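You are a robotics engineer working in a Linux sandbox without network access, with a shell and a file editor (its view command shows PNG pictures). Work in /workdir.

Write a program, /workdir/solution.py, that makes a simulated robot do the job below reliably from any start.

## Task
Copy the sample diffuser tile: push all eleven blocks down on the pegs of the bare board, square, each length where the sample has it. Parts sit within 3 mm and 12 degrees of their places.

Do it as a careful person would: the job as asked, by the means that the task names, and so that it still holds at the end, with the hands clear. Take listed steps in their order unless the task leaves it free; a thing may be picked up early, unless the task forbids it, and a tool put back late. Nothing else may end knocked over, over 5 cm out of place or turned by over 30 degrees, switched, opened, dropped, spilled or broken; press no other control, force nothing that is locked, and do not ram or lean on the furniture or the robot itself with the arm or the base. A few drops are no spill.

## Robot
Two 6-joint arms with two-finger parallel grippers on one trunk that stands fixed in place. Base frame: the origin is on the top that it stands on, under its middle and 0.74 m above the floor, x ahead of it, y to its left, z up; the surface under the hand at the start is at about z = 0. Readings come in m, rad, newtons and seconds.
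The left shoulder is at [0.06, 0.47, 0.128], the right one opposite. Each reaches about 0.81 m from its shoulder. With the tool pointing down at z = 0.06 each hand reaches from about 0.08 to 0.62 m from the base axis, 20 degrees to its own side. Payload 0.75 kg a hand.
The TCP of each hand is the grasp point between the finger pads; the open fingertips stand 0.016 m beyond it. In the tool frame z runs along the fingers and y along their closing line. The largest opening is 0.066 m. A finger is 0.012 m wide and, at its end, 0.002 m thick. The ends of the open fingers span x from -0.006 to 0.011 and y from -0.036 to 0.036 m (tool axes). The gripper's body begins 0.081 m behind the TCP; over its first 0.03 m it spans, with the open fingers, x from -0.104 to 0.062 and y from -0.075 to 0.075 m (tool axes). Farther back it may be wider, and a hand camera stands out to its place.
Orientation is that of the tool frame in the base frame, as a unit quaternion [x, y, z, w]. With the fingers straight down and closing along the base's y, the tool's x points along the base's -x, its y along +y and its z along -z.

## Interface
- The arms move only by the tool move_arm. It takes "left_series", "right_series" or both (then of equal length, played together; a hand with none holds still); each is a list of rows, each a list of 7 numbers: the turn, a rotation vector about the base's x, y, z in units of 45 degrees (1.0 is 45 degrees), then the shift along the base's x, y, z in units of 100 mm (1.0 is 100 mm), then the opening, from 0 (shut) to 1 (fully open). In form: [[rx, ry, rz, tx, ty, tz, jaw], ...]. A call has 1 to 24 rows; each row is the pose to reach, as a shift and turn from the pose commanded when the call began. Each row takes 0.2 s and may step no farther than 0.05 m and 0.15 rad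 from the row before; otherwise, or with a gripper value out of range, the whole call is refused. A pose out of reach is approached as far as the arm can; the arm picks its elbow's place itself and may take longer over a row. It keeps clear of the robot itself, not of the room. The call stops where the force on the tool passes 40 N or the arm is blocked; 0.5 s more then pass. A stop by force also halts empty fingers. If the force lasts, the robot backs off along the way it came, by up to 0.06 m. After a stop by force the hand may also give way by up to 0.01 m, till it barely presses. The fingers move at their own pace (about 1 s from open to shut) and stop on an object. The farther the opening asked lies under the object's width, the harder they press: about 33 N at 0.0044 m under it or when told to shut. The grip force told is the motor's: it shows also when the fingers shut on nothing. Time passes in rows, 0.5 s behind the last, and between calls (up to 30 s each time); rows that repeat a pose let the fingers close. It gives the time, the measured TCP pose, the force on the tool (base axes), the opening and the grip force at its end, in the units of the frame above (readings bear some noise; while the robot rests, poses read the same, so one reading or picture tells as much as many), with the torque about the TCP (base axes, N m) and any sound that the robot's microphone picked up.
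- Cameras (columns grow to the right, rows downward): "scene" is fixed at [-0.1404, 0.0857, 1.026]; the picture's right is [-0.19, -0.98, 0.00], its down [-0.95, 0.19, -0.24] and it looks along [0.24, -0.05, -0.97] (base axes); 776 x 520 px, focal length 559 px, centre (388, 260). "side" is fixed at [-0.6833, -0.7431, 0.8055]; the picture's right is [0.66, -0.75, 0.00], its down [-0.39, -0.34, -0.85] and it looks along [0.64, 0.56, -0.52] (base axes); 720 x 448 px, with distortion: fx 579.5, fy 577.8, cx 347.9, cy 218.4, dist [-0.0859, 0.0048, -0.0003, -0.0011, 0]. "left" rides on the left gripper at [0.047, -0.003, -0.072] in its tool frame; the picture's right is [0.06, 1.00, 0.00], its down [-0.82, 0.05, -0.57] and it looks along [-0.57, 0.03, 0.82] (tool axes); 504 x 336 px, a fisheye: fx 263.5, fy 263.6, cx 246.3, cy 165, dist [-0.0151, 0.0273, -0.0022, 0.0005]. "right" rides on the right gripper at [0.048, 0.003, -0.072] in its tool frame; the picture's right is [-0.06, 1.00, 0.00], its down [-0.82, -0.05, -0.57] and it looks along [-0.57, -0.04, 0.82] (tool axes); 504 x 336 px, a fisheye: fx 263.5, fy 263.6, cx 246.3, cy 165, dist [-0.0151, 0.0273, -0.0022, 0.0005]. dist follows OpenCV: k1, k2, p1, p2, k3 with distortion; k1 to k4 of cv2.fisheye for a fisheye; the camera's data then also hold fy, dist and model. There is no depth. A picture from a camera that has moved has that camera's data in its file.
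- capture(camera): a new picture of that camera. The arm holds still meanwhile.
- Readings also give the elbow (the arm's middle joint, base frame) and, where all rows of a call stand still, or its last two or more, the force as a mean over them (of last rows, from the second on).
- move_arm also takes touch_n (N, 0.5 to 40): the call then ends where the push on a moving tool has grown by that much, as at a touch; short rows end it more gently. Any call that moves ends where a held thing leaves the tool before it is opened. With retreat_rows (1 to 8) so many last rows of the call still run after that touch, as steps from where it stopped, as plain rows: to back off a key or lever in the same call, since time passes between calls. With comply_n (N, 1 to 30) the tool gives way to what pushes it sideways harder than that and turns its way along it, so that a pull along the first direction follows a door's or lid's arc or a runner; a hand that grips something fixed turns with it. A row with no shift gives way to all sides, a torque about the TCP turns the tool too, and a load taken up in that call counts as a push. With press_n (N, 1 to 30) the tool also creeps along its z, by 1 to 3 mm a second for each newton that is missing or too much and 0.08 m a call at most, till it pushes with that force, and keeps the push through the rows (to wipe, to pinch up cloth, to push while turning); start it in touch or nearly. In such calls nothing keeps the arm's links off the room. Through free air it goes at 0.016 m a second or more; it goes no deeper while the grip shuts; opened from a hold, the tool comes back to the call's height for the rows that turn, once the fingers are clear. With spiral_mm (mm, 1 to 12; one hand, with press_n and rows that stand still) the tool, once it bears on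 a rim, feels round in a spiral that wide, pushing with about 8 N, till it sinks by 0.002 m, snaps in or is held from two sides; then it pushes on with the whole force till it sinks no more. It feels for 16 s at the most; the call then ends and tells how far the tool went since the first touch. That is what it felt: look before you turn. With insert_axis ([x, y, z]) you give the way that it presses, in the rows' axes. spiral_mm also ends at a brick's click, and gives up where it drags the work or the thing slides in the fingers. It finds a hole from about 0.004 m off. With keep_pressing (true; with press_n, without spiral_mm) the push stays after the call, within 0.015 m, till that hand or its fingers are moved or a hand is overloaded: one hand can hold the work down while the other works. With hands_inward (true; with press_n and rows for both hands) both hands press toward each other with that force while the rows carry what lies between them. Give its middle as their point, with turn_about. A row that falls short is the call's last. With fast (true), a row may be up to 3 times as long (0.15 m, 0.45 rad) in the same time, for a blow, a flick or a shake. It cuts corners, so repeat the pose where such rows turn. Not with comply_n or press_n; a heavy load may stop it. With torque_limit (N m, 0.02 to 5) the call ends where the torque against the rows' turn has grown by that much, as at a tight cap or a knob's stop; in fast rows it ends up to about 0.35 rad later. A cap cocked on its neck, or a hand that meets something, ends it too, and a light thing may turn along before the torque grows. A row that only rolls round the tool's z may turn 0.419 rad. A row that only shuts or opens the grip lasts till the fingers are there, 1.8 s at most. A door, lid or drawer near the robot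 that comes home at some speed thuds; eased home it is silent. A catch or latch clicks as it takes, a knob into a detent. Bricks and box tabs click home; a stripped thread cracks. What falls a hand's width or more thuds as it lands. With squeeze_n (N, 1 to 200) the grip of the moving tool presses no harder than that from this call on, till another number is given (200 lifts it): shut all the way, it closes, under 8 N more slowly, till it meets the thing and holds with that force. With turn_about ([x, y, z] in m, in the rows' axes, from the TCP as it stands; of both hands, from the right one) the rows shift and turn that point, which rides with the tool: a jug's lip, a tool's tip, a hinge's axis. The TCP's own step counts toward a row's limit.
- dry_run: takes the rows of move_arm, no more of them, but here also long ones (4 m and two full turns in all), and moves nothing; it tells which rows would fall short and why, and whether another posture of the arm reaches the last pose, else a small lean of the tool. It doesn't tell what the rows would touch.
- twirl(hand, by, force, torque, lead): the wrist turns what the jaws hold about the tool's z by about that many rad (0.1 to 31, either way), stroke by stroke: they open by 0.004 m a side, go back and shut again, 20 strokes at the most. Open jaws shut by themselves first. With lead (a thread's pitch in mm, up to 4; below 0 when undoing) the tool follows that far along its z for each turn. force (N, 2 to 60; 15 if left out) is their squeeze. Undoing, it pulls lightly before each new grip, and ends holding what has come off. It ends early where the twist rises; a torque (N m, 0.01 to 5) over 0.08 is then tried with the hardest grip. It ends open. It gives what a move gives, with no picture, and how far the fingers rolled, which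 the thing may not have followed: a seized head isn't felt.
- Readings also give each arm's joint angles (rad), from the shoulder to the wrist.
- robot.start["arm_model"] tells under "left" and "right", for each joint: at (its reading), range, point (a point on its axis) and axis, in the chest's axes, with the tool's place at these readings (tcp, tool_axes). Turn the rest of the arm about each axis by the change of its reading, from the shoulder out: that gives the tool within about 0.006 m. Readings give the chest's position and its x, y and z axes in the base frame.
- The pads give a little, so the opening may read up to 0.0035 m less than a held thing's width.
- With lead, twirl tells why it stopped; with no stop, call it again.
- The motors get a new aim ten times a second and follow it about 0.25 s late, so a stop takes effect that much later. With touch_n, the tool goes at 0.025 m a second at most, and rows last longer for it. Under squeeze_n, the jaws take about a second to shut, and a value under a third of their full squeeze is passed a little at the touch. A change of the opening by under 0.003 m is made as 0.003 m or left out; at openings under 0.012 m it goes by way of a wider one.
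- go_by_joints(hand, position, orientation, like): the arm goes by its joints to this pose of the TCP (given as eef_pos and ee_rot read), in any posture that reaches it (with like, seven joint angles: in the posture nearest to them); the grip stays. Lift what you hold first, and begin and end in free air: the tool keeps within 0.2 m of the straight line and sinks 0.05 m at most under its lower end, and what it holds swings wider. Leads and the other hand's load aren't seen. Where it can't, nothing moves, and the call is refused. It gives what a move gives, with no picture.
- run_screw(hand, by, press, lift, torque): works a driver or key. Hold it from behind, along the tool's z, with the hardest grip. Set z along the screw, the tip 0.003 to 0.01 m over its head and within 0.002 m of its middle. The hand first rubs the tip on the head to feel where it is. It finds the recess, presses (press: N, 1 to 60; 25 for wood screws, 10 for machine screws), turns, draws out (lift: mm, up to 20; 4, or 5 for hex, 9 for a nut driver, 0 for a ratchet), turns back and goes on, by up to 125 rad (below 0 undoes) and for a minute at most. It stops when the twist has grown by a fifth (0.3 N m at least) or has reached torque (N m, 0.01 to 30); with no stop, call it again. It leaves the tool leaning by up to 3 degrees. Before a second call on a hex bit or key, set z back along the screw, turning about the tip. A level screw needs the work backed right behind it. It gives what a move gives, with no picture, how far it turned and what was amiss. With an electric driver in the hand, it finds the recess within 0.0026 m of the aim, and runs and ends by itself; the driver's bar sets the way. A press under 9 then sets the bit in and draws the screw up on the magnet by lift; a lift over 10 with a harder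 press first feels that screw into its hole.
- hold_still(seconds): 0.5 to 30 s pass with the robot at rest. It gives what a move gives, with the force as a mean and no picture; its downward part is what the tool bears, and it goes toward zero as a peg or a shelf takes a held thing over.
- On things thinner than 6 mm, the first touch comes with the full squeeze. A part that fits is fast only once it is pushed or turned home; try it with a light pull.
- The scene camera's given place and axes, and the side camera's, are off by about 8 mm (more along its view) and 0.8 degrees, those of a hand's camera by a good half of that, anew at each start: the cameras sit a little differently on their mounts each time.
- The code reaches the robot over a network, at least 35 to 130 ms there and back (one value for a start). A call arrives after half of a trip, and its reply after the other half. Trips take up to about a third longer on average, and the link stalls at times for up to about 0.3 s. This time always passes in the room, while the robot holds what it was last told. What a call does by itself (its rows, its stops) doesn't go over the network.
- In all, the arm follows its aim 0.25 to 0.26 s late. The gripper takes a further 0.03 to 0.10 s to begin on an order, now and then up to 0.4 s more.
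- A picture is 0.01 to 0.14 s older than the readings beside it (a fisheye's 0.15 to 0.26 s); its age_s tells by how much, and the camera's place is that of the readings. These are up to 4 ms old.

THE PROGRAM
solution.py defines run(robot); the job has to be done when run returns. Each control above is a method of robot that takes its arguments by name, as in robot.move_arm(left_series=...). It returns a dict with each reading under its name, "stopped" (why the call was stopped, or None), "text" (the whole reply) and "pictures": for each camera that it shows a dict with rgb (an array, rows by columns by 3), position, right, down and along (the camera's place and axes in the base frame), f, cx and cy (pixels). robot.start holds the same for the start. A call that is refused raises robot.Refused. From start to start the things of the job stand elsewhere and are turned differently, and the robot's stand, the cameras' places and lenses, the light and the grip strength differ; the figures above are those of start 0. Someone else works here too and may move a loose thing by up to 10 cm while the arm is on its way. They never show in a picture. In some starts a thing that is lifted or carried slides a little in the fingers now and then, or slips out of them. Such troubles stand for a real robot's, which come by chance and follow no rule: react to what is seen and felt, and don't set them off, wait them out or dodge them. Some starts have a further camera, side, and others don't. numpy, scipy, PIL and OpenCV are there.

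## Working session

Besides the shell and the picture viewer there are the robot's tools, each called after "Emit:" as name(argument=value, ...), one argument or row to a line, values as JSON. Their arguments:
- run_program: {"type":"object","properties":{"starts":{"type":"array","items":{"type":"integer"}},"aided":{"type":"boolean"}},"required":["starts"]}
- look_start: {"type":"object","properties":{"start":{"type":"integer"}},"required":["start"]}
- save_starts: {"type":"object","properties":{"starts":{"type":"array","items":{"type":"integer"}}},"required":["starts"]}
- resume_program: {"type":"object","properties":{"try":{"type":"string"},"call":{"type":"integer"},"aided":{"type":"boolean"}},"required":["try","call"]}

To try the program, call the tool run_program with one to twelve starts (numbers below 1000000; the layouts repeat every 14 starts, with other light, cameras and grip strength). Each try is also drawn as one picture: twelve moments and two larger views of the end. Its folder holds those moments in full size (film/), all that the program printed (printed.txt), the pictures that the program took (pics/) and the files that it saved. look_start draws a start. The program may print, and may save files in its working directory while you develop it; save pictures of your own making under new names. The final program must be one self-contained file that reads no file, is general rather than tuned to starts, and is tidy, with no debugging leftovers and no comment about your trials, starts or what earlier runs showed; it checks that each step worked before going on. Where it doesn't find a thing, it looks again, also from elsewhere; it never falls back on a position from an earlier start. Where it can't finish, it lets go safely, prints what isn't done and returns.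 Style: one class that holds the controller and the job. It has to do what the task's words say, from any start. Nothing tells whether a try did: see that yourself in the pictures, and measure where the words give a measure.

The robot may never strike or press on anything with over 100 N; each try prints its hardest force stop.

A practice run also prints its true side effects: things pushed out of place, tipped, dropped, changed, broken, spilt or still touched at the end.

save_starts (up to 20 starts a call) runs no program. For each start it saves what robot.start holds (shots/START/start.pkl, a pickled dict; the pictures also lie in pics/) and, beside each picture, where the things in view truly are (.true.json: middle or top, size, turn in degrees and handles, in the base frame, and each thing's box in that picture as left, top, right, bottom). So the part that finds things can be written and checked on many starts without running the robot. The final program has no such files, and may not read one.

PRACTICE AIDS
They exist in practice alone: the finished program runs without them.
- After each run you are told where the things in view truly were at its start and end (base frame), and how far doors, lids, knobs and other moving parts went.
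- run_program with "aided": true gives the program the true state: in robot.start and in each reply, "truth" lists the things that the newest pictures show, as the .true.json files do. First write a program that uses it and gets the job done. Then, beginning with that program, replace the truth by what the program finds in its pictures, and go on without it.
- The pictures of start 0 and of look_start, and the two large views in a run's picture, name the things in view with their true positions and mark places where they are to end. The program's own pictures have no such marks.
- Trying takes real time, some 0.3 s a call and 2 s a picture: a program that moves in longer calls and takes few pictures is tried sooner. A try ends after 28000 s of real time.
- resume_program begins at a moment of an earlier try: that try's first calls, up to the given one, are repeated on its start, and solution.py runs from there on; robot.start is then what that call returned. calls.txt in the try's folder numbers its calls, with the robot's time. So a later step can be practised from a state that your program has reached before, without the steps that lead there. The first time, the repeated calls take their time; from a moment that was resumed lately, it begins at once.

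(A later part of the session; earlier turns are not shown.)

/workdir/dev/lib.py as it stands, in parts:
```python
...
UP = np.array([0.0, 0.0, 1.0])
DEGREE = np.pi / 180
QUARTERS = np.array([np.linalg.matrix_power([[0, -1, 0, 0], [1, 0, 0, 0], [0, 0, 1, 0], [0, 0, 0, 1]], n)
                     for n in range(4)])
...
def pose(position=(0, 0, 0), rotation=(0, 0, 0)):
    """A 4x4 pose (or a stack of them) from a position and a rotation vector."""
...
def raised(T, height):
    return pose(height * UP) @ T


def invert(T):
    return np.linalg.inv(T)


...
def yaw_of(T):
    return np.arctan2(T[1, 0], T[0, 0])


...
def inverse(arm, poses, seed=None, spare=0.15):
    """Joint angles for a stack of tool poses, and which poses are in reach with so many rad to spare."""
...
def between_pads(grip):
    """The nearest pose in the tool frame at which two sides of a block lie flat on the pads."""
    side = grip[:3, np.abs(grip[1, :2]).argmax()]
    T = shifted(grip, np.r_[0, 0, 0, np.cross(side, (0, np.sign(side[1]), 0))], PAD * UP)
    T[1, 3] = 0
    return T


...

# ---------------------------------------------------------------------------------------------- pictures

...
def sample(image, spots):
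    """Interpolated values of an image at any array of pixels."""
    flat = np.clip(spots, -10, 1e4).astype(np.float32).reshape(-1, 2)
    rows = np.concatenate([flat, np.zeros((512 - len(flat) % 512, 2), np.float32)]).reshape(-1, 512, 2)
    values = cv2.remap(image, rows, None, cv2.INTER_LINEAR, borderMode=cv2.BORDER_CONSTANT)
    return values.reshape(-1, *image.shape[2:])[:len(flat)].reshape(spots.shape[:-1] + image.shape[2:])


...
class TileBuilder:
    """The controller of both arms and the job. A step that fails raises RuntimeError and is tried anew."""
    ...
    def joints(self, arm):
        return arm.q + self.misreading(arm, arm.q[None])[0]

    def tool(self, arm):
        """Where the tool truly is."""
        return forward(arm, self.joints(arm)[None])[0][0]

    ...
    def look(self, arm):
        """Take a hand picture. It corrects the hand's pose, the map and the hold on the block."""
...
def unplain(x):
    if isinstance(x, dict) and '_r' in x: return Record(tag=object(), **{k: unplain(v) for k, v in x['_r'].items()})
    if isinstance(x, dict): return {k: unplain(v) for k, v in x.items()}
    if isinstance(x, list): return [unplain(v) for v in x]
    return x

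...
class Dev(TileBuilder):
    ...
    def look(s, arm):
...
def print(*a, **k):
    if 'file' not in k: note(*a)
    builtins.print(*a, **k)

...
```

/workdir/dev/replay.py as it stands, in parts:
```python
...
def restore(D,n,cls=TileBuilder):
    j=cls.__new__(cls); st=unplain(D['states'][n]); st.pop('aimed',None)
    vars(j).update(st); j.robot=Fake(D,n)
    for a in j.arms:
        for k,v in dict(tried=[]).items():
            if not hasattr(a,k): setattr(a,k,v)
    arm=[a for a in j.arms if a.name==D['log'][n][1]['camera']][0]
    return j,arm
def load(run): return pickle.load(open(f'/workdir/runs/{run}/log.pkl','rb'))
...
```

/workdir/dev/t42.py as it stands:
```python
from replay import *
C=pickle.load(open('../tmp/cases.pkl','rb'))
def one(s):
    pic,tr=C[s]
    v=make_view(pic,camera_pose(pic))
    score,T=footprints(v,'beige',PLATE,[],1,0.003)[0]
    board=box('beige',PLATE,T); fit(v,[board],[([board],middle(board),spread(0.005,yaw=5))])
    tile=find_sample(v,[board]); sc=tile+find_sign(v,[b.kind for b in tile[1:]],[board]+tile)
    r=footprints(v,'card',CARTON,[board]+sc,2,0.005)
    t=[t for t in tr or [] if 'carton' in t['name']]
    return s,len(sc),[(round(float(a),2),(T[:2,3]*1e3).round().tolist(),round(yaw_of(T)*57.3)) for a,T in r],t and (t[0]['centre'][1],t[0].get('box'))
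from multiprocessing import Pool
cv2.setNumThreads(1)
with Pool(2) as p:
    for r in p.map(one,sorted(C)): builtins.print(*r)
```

```bash
cd /workdir; cat > dev/t49.py <<'E'
from replay import *
ims=[]
for run in ('026_start22','026_start42','026_start33'):
    D=load(run)
    caps=[(i,r) for i,(n,k,r) in enumerate(D['log']) if n=='capture'][:5]
    row=[]
    for i,r in caps:
        for cam,p in r['pictures'].items():
            if cam in('scene','left') and len(row)<3:
                im=cv2.resize(p['rgb'][...,::-1],(504,336)); cv2.putText(im,f'{run} {i} {cam}',(5,20),0,.6,(0,255,255),2); row.append(im)
    while len(row)<3: row.append(row[0]*0)
    ims.append(np.hstack(row))
cv2.imwrite('../tmp/m.jpg',np.vstack(ims))
E
cd dev; python3 t49.py
```

```text
(no output)
```

View /workdir/tmp/m.jpg

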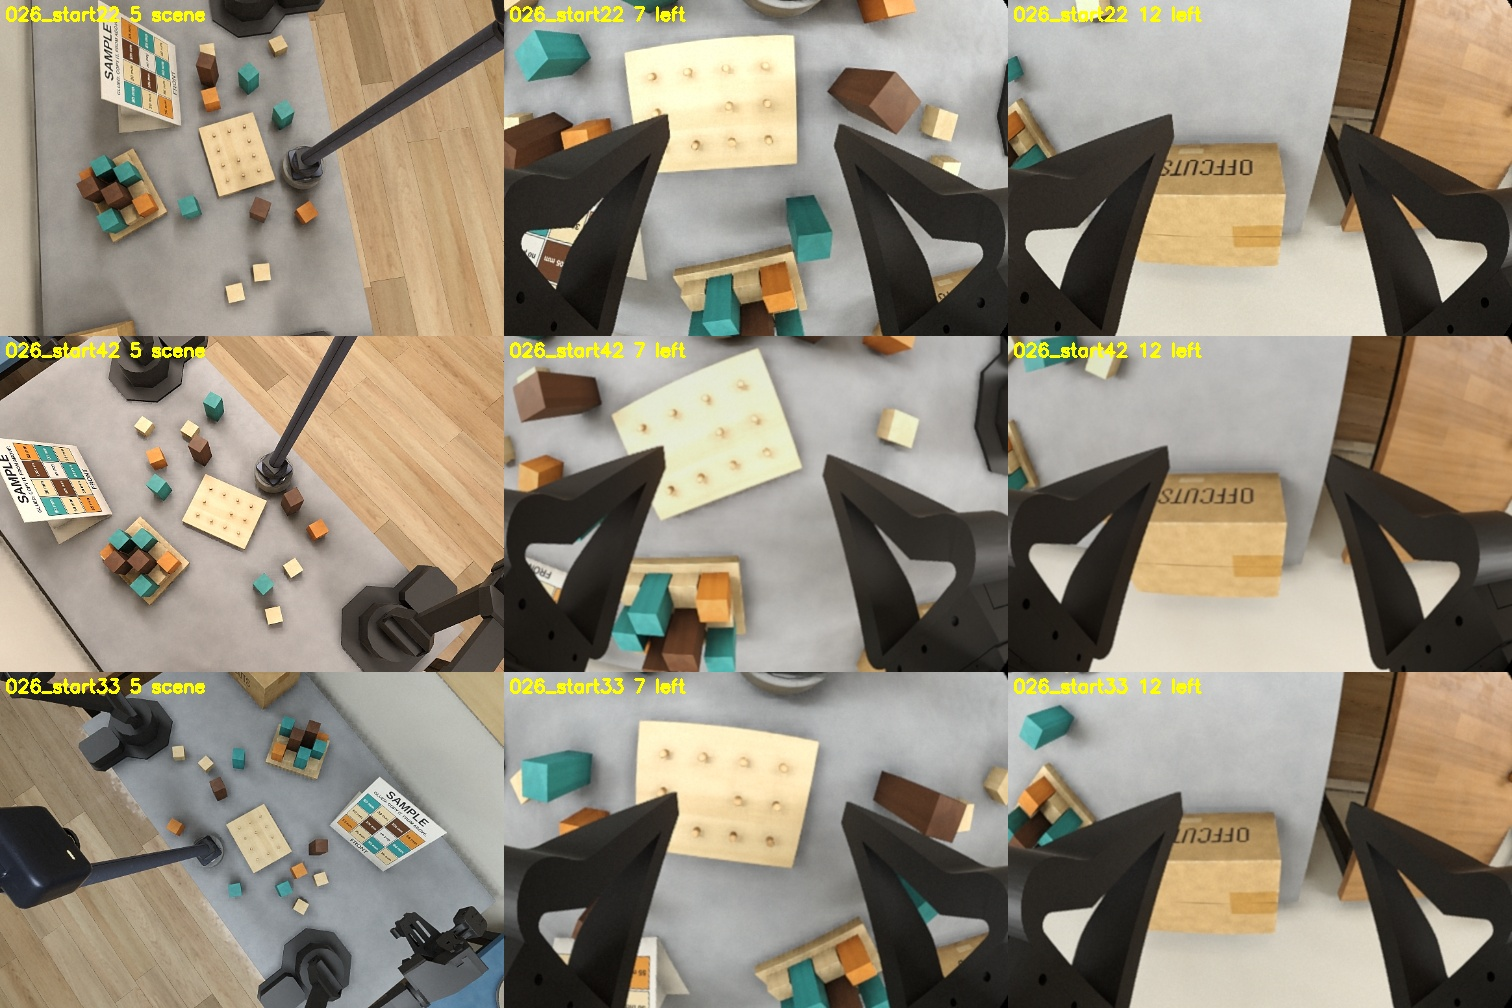

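```bash
cd /workdir; cat dev/t45.py; cat dev/t22.py; cat dev/ed.py; cd dev; python3 t42.py | cut -c1-150 | awk 'NR<=54' | sort -t'(' -k2,2n | head -24
```

```text
from replay import *
D=load(sys.argv[1])
j=TileBuilder.__new__(TileBuilder); vars(j).update(unplain(D['end']))
kind=next(filter(j.open_cells,LENGTH))
for b in j.loose:
    if b.kind!=kind: continue
    builtins.print(kind,middle(b)*1e3,'axis',b.T[:3,2],'x',b.T[:3,0],'inv',b.inverted,'tumbled',b.tumbled,'unk',b.hole_unknown)
    for arm in j.arms:
      for pitch in range(-120,121,15):
        poses=b.T@hold_on(kind,pitch); q,ok=inverse(arm,poses); ok2=inverse(arm,raised(poses,.07),q)[1]
        pts=apply(poses,gripper_points(OPENING)); tight=(pts[...,2]-relief(j.others(b),.005)(pts)).min(1); own=np.minimum(*[room(arm,raised(poses,h),gripper_points(OPENING)) for h in (0,.07)])
        s=' '.join('%d:%s t%d o%d lean%d'%(i,'R' if ok[i] and ok2[i] else '-',tight[i]*1e3,own[i]*1e3,np.degrees(np.arccos(-poses[i,2,2]))) for i in range(4) if poses[i,2,2]<-.5 and ok[i])
        if s: builtins.print(arm.name[0],pitch,s)
from lib import *
import json
# offline: the planner on the true layouts
PAT='teal beige brown orange beige brown - teal orange beige teal beige'.split()
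class Fake:
    Refused=Exception
    def __init__(s,st): s.start=st
    def dry_run(s,**k): return {'text':'every row is in reach'}
def world(s):
    st=pickle.load(open(f'../shots/{s}/start.pkl','rb'))
    tr={(x['name'],round(x['centre'][0]+.0004,2),round(x['centre'][1]+.0004,2)):x for k in range(s%14,54,14) for n in ('scene','side') if __import__('os').path.exists(f'../shots/{k}/pics/000_{n}.true.json') for x in json.load(open(f'../shots/{k}/pics/000_{n}.true.json'))['things']}
    j=TileBuilder(Fake(st));B=true_bodies(tr.values());j.board=B[0];j.loose=B[1:]
    j.board.pegs=[c for c in range(12) if c!=6];j.pattern={c:PAT[c] for c in j.board.pegs}
    for t in tr.values():
        T=on_table(*t['centre'][:2],np.radians(t['yaw']+90))
        if 'tile' in t['name']: j.scenery+=[box('beige',PLATE,T)]+[block(k if k!='-' else 'beige',T@pose(c)) for k,c in zip(PAT,CELLS)]
        if 'sign' in t['name']: j.scenery+=[box('card',(d,SIGN_WIDTH,h),T@pose((x,0,0))) for x,d,h in SIGN_STEPS]
        if 'carton' in t['name']: j.scenery+=[box('card',CARTON,T)]
    for a in j.arms: a.q=a.aim=inverse(a,(pose(REST*(1,a.side,1))@DOWN)[None])[0][0]
    return j
if __name__=='__main__':
  for s in range(14):
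    j=world(s);out=[];t=time.time()
    try:
        while len(j.seated)<11:
            m=j.next_move();c=m.cell;r=room(m.arm,m.block.T@m.hold,gripper_points(OPENING));j.loose.remove(m.block);m.block.T=m.target;j.seated[c]=m.block;j.board.pegs.remove(c)
            out.append('%s%s%d/%.1f'%(m.arm.name[0],m.block.kind[:2],np.degrees(np.arctan2(np.dot(m.hold[:3,0],UP)*-1,-m.hold[2,2])).round(),m.cost)+('(%d)'%(1e3*r) if r<.03 else ''))
    except RuntimeError as e: out.append(str(e))
    builtins.print(s,len(j.loose),' '.join(out),'%.1f'%(time.time()-t))
def sub(path, old, new):
    path = '/workdir/' + path
    s = open(path).read()
    assert s.count(old) == 1, (path, old[:80], s.count(old))
    open(path, 'w').write(s.replace(old, new))
def cut(path, a, b, new):
    path = '/workdir/' + path
    s = open(path).read()
    i = s.index(a); j = s.index(b, i) if b else len(s)
    open(path, 'w').write(s[:i] + new + s[j:])
1021 16 [(0.12, [555.0, 490.0], 36), (0.12, [-90.0, 100.0], 50)] (0.408, [0, 99, 122, 243])
1009 16 [(0.14, [-75.0, -545.0], 28), (0.14, [540.0, 345.0], -68)] (0.408, [189, 0, 341, 102])
1020 16 [(0.16, [485.0, 425.0], 3), (0.1, [30.0, 520.0], -7)] (0.408, [202, 0, 333, 66])
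1018 16 [(0.17, [50.0, -30.0], 79), (0.09, [-90.0, 480.0], -25)] (0.408, [0, 105, 104, 250])
1022 16 [(0.19, [-85.0, 50.0], -86), (0.17, [265.0, -10.0], -76)] (0.408, None)
1019 16 [(0.21, [525.0, 360.0], -90), (-0.03, [-90.0, -185.0], -11)] (0.408, [116, 7, 272, 126])
22 16 [(0.22, [-85.0, 50.0], -86), (0.22, [265.0, -15.0], -79)] (0.408, None)
1000 16 [(0.27, [500.0, 425.0], 0), (0.24, [450.0, 545.0], 39)] (0.408, [82, 36, 243, 154])
1007 16 [(0.28, [530.0, 360.0], -86), (0.04, [-90.0, -30.0], 82)] (0.408, [130, 0, 291, 98])
1013 16 [(0.29, [500.0, 510.0], 64), (0.23, [-90.0, 40.0], -83)] (0.458, [32, 434, 142, 520])
1004 16 [(0.33, [495.0, 405.0], 0), (0.26, [505.0, 545.0], -4)] (0.408, [2, 62, 176, 185])
1001 16 [(0.34, [540.0, 425.0], 43), (0.15, [50.0, 400.0], -51)] (0.408, [0, 281, 126, 471])
1015 16 [(0.35, [480.0, 470.0], 43), (0.15, [-90.0, 305.0], -33)] (0.408, [0, 210, 130, 392])
1006 16 [(0.37, [400.0, 410.0], -51), (0.24, [475.0, 520.0], 7)] (0.408, [0, 235, 159, 387])
1008 16 [(0.38, [470.0, 410.0], 3), (0.19, [15.0, -60.0], -83)] (0.408, [73, 10, 231, 127])
1005 13 [(0.4, [475.0, 415.0], 0), (0.18, [450.0, 545.0], 21)] (0.408, [28, 207, 195, 318])
33 16 [(0.45, [470.0, 415.0], 3), (0.08, [425.0, 545.0], 50)] (0.408, None)
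20 16 [(0.51, [485.0, 405.0], 3), (0.09, [500.0, 530.0], -15)] (0.408, None)
1023 16 [(0.56, [500.0, 375.0], 3), (0.3, [485.0, 530.0], 46)] (0.408, [142, 24, 274, 122])
1010 16 [(0.61, [500.0, 410.0], 3), (0.35, [570.0, 515.0], -54)] (0.408, [0, 257, 167, 428])
1024 16 [(0.62, [490.0, 405.0], 3), (0.46, [530.0, 525.0], -47)] (0.408, [0, 159, 168, 320])
1017 13 [(0.7, [505.0, 425.0], 3), (0.35, [545.0, 545.0], -25)] (0.408, [117, 357, 230, 481])
18 16 [(0.78, [495.0, 415.0], 7), (0.17, [50.0, -30.0], 79)] (0.408, None)
1003 16 [(0.83, [495.0, 410.0], 11), (0.16, [480.0, 535.0], 7)] (0.408, [0, 197, 154, 366])
```

```bash
cd /workdir; cat dev/t44.py; grep -n -B14 -A3 "out of reach" runs/026_start42/trace.txt | cut -c1-190 | head -60; cd dev; python3 - <<'E'
from replay import *
D=load('026_start42'); j=TileBuilder.__new__(TileBuilder); vars(j).update(unplain(D['end'])); builtins.print(j.arms[0].limits)
E
grep -n -B12 "does not get round" ../runs/026_start33/trace.txt | cut -c1-190
```

```text
from replay import *
D=load(sys.argv[1]); n=int(sys.argv[2])
st=unplain(D['end']); j=TileBuilder.__new__(TileBuilder); vars(j).update(st)
for k in range(n-2,n+2):
    name,kw,rep=D['log'][k]
    for a in j.arms:
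        if a.name+'_series' in kw or kw.get('hand')==a.name:
            q=np.array(rep[a.name+'_joint angles'])[JOINTS]; T=forward(a,q[None])[0][0]
            builtins.print(k,name,len(kw.get(a.name+'_series',[])),'tcp',T[:3,3]*1e3,'x',T[:3,0],'z',T[:3,2],'F',rep[a.name+'_contact_force'],'elbow',rep[a.name+'_elbow'],'q',q)
            if kw.get(a.name+'_series'): builtins.print(np.array(kw[a.name+'_series'])[::2,:6])
1-5 stock [('be', 128, 224, 15), ('or', 208, -217, 27), ('be', 177, -315, 15), ('te', 250, -146, 40), ('te', 210, 207, 40), ('te', 5, -228, 40), ('be', 238, 278, 15), ('or', 20, 194, 28), ('
2-7 l m 0.97/461 b0.97 E [ 0.7 14.   7.7  0.5  2.8  0.8]  F [-1.  4. -1.] 0.2s
3-10 r m 0.94/607 b0.96 E [ 4.8  5.5 -1.2 -3.2 -3.3  2. ]  F [-1. -4. -1.] 0.2s
4-pattern te be br or be br - te or be te be scenery 17 carton [array([515., 415.])] mounts [array([-0.61,  2.65, -6.54]), array([-1.87, -2.71, -0.08])]
5-== move left beige [124.84 215.41] cell 11 cost 2.1 pitch 0 1.8s
6-15 l m 0.97/629 b0.96 E [-1.7  9.3  2.7  0.8  2.   2.1] pick err [ 4.14  5.93 66.6   0.54 -0.47  0.33] seen 1.00 hole -0.00 F [ 0. -1.  1.] 0.1s
7-17 l m 0.97/579 b0.96 E [-1.1 10.1  3.4  0.9  2.   2.4] pick err [ 0.07  0.05 29.69  0.1   0.11  0.2 ] seen 0.99 hole 0.00 F [ 1. -0.  1.] 0.1s
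8-19 l m 0.98/506 b0.99 E [-0.3  9.6  3.2  1.   1.9  2.5] pick err [-0.17 -1.13 -0.51  0.15 -0.2  -0.76] seen 0.99 hole 0.01 F [ 0. -1.  1.] 0.2s
9-20 gripped 0.0353 31.8
10:Trouble: the way is out of reach of the left arm
11-23 stock [('or', 205, -228, 27), ('be', 174, -328, 15), ('te', 249, -157, 40), ('te', 208, 199, 40), ('te', 1, -240, 40), ('be', 236, 270, 15), ('or', 17, 185, 28), ('br', 22, 92, 53), ('
12-25 l m 1.00/39 b0.00 E [-7.3  4.6  4.5 -0.6  2.6  2.4] held 0.99 foot [ 1.9  -0.1  24.46] low 33.9 F [0. 1. 0.] 0.1s
13-27 l m 0.95/39 b0.00 E [-7.2  5.5  4.1 -0.5  2.7  2.5] held 1.00 foot [ 1.93 -0.08 24.38] low 10.8 F [ 0. -1.  1.] 0.1s
--
58-98 r m 0.96/415 b0.00 E [  8.5 -11.6   0.   -2.5  -3.    4.8] pick err [-0.74  1.85 -1.24 -0.48 -0.03  0.1 ] seen 1.00 hole -0.02 F [-0.  0.  2.] 0.1s
59-99 gripped 0.0353 32.6
60-Trouble: dropped on purpose
61-104 stock [('or', 206, -228, 27), ('te', 249, -157, 40), ('te', 208, 199, 40), ('te', 1, -240, 40), ('or', 17, 185, 27), ('br', 22, 92, 52), ('br', 109, -162, 53), ('be-', 262, 31, 18), (
62-== move left beige [103.91 184.03] cell 4 cost 2.6 pitch 0 0.5s
63-107 l m 0.97/370 b0.89 E [-5.4  5.9  3.7  0.9  2.5  2.2] pick err [-4.84 -4.6  66.24  0.3   0.68  0.44] seen 1.00 hole 1.20 F [ 0.  3. -1.] 0.1s
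64-Trouble: the beige block is the wrong way round
65-110 stock [('or', 206, -228, 27), ('te', 249, -157, 40), ('te', 208, 198, 40), ('te', 1, -240, 40), ('or', 17, 185, 27), ('br', 22, 92, 52), ('br', 109, -162, 53), ('be-', 262, 30, 18), (
66-== move left beige [103.92 183.96] cell None cost 2.7 pitch 35 2.4s
67-   target [370.61 229.39  18.  ] axis [-0.71  0.71  0.  ]
68-113 l m 0.99/335 b1.00 E [ 0.2 -0.6  5.7 -0.8  3.2  1.4] pick err [ 1.98 -3.78 72.46 -0.87  0.29 -0.19] seen 1.00 hole 1.32 F [ 1. -1.  1.] 0.1s
69-115 l m 0.93/312 b0.68 E [-0.1 -1.6  6.2 -0.8  2.7  1.7] pick err [-1.88 -0.37 30.87  0.27 -0.09 -0.07] seen 1.00 hole 1.46 F [ 1. -0.  1.] 0.1s
70-117 l m 1.00/309 b0.20 E [ 0.5 -3.9  6.9 -1.3  2.6  1.8] pick err [ 0.76  1.25 -0.32  0.4  -0.3   0.29] seen 1.00 hole 1.41 F [ 0. -1. -0.] 0.1s
71-118 gripped 0.035 32.1
72:Trouble: the way is out of reach of the left arm
73-121 stock [('or', 205, -228, 27), ('te', 249, -157, 40), ('te', 208, 198, 40), ('te', 1, -240, 40), ('or', 16, 185, 27), ('br', 22, 92, 52), ('br', 109, -162, 53), ('be-', 262, 30, 18)]
74-122 STOPPED stopped in row 11 (left hand): the force on the tool passed its limit at 40 N (the readings are from after the stop); the commanded pose is now the measured one
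75-Trouble: the left arm was stopped on its way
--
130-   target [330. 165.  18.] axis [-0. -1.  0.]
131-198 l m 0.95/668 b0.94 E [ 2.8  1.9  4.  -0.3  2.2  1.7] pick err [ 4.16 -6.07 69.68 -0.57 -0.45 -0.09] seen 0.99 hole 0.00 F [-1.  2. -0.] 0.1s
132-200 l m 0.96/571 b0.94 E [ 3.1  1.8  4.6 -0.2  2.   2. ] pick err [ 0.14  1.89 29.3   0.22 -0.12  0.42] seen 0.99 hole 0.00 F [ 0. -1.  1.] 0.2s
133-202 l m 0.95/526 b0.92 E [ 3.2  2.2  3.7 -0.2  1.9  2.2] pick err [-0.32  0.76 -0.92 -0.04 -0.24 -0.15] seen 0.99 hole 0.00 F [-0. -1.  1.] 0.1s
134-203 gripped 0.0353 31.7
135-206 l m 0.91/75 b0.33 E [-0.4 10.2  3.6 -0.   2.   2.1] held 0.96 foot [15.9   0.04  8.27] low 32.1 F [ 1. -2. -1.] 0.1s
136-208 l m 0.96/51 b0.33 E [ 0.   9.4  4.5 -0.2  2.   2.3] held 0.97 foot [15.96  0.06  8.21] low 11.4 F [-0.  0.  1.] 0.1s
137-212 l m 0.97/247 b0.89 E [-0.9  9.6  3.3 -0.2  2.2  2.1]  F [ 0. -0. -2.] 0.1s
138-213 dry_run ["left hand would fall short: row 12 (row 12: the arm would meet the robot's body; short by 0.005 m and 0.035 rad; another posture of the arm reaches th"]
139-214 dry_run ["left hand would fall short: row 12 (row 12: the arm would meet the robot's body; short by 0.005 m and 0.035 rad; another posture of the arm reaches th"]
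140-== move left beige [310.68 317.92] cell None cost 2.4 pitch 55 1.7s
141-   target [330. 330.   0.] axis [0. 0. 1.]
142-218 l m 0.89/272 b0.58 E [ 1.9  1.3  3.6 -2.4  2.   1.5] pick err [ 6.64 -3.16 75.11 -0.83 -0.62 -1.26] seen 1.00 hole 0.00 F [ 2. -1.  0.] 0.1s
143-220 l m 0.97/181 b0.00 E [ 2.1  1.5  4.8 -2.7  1.5  1.7] pick err [-0.2   0.86 30.71 -0.2  -0.04 -0.32] seen 1.00 hole 0.00 F [-0.  1.  2.] 0.1s
144:221 move_arm ["left hand out of reach, approached as far as the arm can: row 1 (row 1: the arm would meet the robot's body; short by 0.015 m and 0.017 rad)"]
145-Trouble: the left arm was stopped on its way
146-226 stock [('or', 205, -229, 27), ('te', 249, -158, 40), ('te', 208, 198, 40), ('te', 1, -240, 40), ('or', 16, 185, 27), ('br', 22, 92, 52), ('br', 109, -162, 53), ('be-', 299, 331, 18),
147-227 dry_run ["left hand would fall short: row 10, 11, 12 (row 10: the arm would meet the robot's body; short by 0.014 m and 0.105 rad; another posture of the arm re"]
[[-3.05  3.05]
 [-1.82  1.22]
 [ 0.03  3.11]
 [-3.05  3.05]
 [-1.83  2.2 ]
 [-3.05  3.05]]
151-264 r m 0.99/176 b0.00 E [11.7  1.9  5.6 -2.9  0.4  1.2] pick err [ 2.23  1.85  6.3  -0.   -0.69 -1.61] seen 0.99 hole 0.01 F [-0. -1.  3.] 0.1s
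152-265 move_arm ['the right wrist leant on something, up to 20 N']
153-266 r m 0.98/163 b0.00 E [11.9  2.   5.6 -2.9  0.3  1.2] pick err [ 4.34  2.61  4.51  0.83 -0.9   0.33] seen 0.98 hole -0.01 F [1. 1. 3.] 0.1s
154-267 move_arm ['the right wrist leant on something, up to 21 N']
155-268 r m 0.98/171 b0.00 E [11.9  2.   5.3 -2.8  0.3  1.2] pick err [ 3.22  2.16  4.54  0.74 -0.58  0.03] seen 0.98 hole -0.01 F [ 1. -1.  4.] 0.1s
156-269 move_arm ['the right wrist leant on something, up to 23 N']
157-270 r m 0.98/176 b0.00 E [11.9  1.9  5.8 -3.   0.3  1.2] pick err [ 2.03  1.73  4.98  0.58 -0.46  0.36] seen 0.98 hole -0.02 F [1. 0. 5.] 0.1s
158-271 move_arm ['the right wrist leant on something, up to 24 N']
159-272 r m 0.98/178 b0.00 E [11.8  2.   5.4 -2.9  0.5  1.2] pick err [ 0.38  1.16  5.08  0.44 -0.25 -0.81] seen 0.98 hole -0.01 F [-0. -1.  4.] 0.1s
160-273 move_arm ['the right wrist leant on something, up to 26 N']
161-274 r m 0.96/176 b0.00 E [11.9  2.   6.1 -3.   0.3  1.2] pick err [ 1.24  0.92  5.63  0.1  -0.55 -0.66] seen 0.96 hole -0.01 F [-1. -0.  5.] 0.1s
162-275 move_arm ['the right wrist leant on something, up to 29 N']
163:Trouble: the hand does not get round the beige block
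```

```bash
cd /workdir/dev; sed -n '138,165p' ../runs/026_start33/trace.txt | cut -c1-260; python3 t44.py 026_start33 265; python3 - <<'E'
from replay import *
D=load('026_start33'); j=TileBuilder.__new__(TileBuilder); vars(j).update(unplain(D['end']))
for b in j.sign+j.carton+j.sample[:1]: builtins.print(b.T[:3,3]*1e3, yaw_of(b.T)*57.3, b.high*1e3)
D=load('026_start42'); j,arm=restore(D,117); j.look(arm)
body=[b for b in j.loose if b.inverted][0]
j.loose.remove(body); arm.held,arm.grip=body,between_pads(invert(j.tool(arm))@body.T)
m=None
builtins.print(j.joints(arm), j.tool(arm))
for yaw in (135,):
  for Q in QUARTERS:
    target=pose((0.37061,0.22939,0),yaw*DEGREE*UP)@pose((0,0,.018),(0,np.pi/2,0))@Q
    goal=raised(target,0.035)@invert(arm.grip)
    if goal[2,2]>0: continue
    builtins.print(inverse(arm,np.array([j.tool(arm),goal])), goal)
E
```

```text
   target [ 300. -315.   18.] axis [-0. -1.  0.]
243 r m 1.00/54 b0.00 E [11.1  3.3  5.7 -3.2 -0.8  0.5] pick err [ 2.98  3.66 66.6   0.8   0.21  1.09] seen 1.00 hole 1.03 F [0. 0. 2.] 0.1s
245 r m 0.99/138 b0.00 E [12.4  4.2  6.1 -2.3 -0.5  0.8] pick err [ 1.27  0.3  32.06  0.57 -0.06  0.18] seen 0.99 hole 1.16 F [0. 0. 1.] 0.1s
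247 r m 0.97/180 b0.00 E [13.2  4.7  5.4 -2.5 -1.1  1. ] pick err [-0.39 -0.41  0.56 -0.64 -0.44  0.28] seen 0.97 hole 0.00 F [-0.  0.  1.] 0.1s
248 gripped 0.0353 26.7
251 r m 0.99/110 b0.00 E [ 3.5 10.3  7.   0.8  1.3  3.7] held 1.00 foot [11.14 -0.36 21.21] low 34.1 F [ 2.  0. -1.] 0.1s
253 r m 0.94/71 b0.00 E [ 3.6 11.8  7.3  1.3  1.3  3.7] held 1.00 foot [11.1  -0.3  21.23] low 11.1 F [0. 1. 2.] 0.1s
257 r m 0.97/264 b0.00 E [ 2.5 10.2  5.7  1.1  1.6  3.6]  F [-0. -1. -1.] 0.1s
== move right beige [ 300.36 -343.51] cell None cost 5.9 pitch 45 0.8s
   target [ 330. -360.    0.] axis [0. 0. 1.]
260 r m 1.00/80 b0.00 E [10.8  1.8  6.6 -2.5  0.2  0.8] pick err [ 3.32  2.16 69.14  0.6  -0.75 -0.05] seen 1.00 hole 0.00 F [-0.  1.  1.] 0.1s
262 r m 1.00/162 b0.00 E [11.6  2.1  6.2 -2.3  0.4  1.1] pick err [ 0.55  0.39 30.46  0.1   0.09 -0.09] seen 1.00 hole -0.00 F [0. 0. 1.] 0.1s
263 move_arm ['the right wrist leant on something, up to 20 N']
264 r m 0.99/176 b0.00 E [11.7  1.9  5.6 -2.9  0.4  1.2] pick err [ 2.23  1.85  6.3  -0.   -0.69 -1.61] seen 0.99 hole 0.01 F [-0. -1.  3.] 0.1s
265 move_arm ['the right wrist leant on something, up to 20 N']
266 r m 0.98/163 b0.00 E [11.9  2.   5.6 -2.9  0.3  1.2] pick err [ 4.34  2.61  4.51  0.83 -0.9   0.33] seen 0.98 hole -0.01 F [1. 1. 3.] 0.1s
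267 move_arm ['the right wrist leant on something, up to 21 N']
268 r m 0.98/171 b0.00 E [11.9  2.   5.3 -2.8  0.3  1.2] pick err [ 3.22  2.16  4.54  0.74 -0.58  0.03] seen 0.98 hole -0.01 F [ 1. -1.  4.] 0.1s
269 move_arm ['the right wrist leant on something, up to 23 N']
270 r m 0.98/176 b0.00 E [11.9  1.9  5.8 -3.   0.3  1.2] pick err [ 2.03  1.73  4.98  0.58 -0.46  0.36] seen 0.98 hole -0.02 F [1. 0. 5.] 0.1s
271 move_arm ['the right wrist leant on something, up to 24 N']
272 r m 0.98/178 b0.00 E [11.8  2.   5.4 -2.9  0.5  1.2] pick err [ 0.38  1.16  5.08  0.44 -0.25 -0.81] seen 0.98 hole -0.01 F [-0. -1.  4.] 0.1s
273 move_arm ['the right wrist leant on something, up to 26 N']
274 r m 0.96/176 b0.00 E [11.9  2.   6.1 -3.   0.3  1.2] pick err [ 1.24  0.92  5.63  0.1  -0.55 -0.66] seen 0.96 hole -0.01 F [-1. -0.  5.] 0.1s
275 move_arm ['the right wrist leant on something, up to 29 N']
Trouble: the hand does not get round the beige block
276 move_arm ['the right wrist leant on something, up to 29 N']
278 stock [('br', 276, -188, 53), ('br', 140, 137, 53), ('or', 189, -209, 28), ('or', -36, 124, 28), ('te', 119, -225, 40), ('te', 251, 186, 40), ('te', 299, -89, 40), ('be-', 301, -326, 18)]
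263 move_arm 3 tcp [ 290.62 -320.61   25.82] x [ 0.04  0.74 -0.67] z [-0.01 -0.67 -0.74] F [-0.1, -0.6, 2.8] elbow [0.1602, -0.3479, 0.39] q [ 0.88  0.35  2.03 -0.44  1.4   2.71]
[[-0.   -0.    0.    0.   -0.   -0.15]
 [-0.01 -0.01  0.   -0.   -0.01 -0.29]]
265 move_arm 2 tcp [ 292.5  -320.29   23.98] x [ 0.02  0.75 -0.66] z [ 0.01 -0.66 -0.75] F [1.4, 0.6, 3.1] elbow [0.1599, -0.349, 0.391] q [ 0.88  0.34  2.04 -0.45  1.38  2.7 ]
[[ 0.01  0.01  0.04 -0.01 -0.01 -0.03]]
[ 467.36 -247.73    0.  ] 12.00088393671301 [ 80. 110.  70.]
[ 483.99 -244.19    0.  ] 12.00088393671301 [ 63. 110. 140.]
[ 493.77 -242.11    0.  ] 12.00088393671301 [ 33. 110. 213.]
[500. 415.   0.] 6.944970474652399 [ 90. 130. 140.]
[428.98 103.86   0.  ] 34.373161009157556 [69. 88. 18.]
[ 1.21 -0.17  2.7   1.34  0.28  1.38] [[-0.12 -0.99 -0.08  0.11]
 [-0.81  0.15 -0.56  0.19]
 [ 0.57 -0.   -0.82  0.02]
 [ 0.    0.    0.    1.  ]]
(array([[ 1.21, -0.17,  2.7 ,  1.34,  0.28,  1.38],
       [ 1.12,  0.55,  2.57, -2.2 ,  1.56,  1.55]]), array([ True,  True])) [[ 0.18  0.    0.98  0.35]
 [ 0.98  0.   -0.18  0.24]
 [-0.    1.   -0.    0.05]
 [ 0.    0.    0.    1.  ]]
(array([[ 1.21, -0.17,  2.7 ,  1.34,  0.28,  1.38],
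       [ 0.54, -0.03,  2.62, -0.47, -0.45,  0.29]]), array([ True,  True])) [[-0.4   0.71  0.58  0.35]
 [ 0.4   0.71 -0.58  0.25]
 [-0.82 -0.   -0.57  0.06]
 [ 0.    0.    0.    1.  ]]
```

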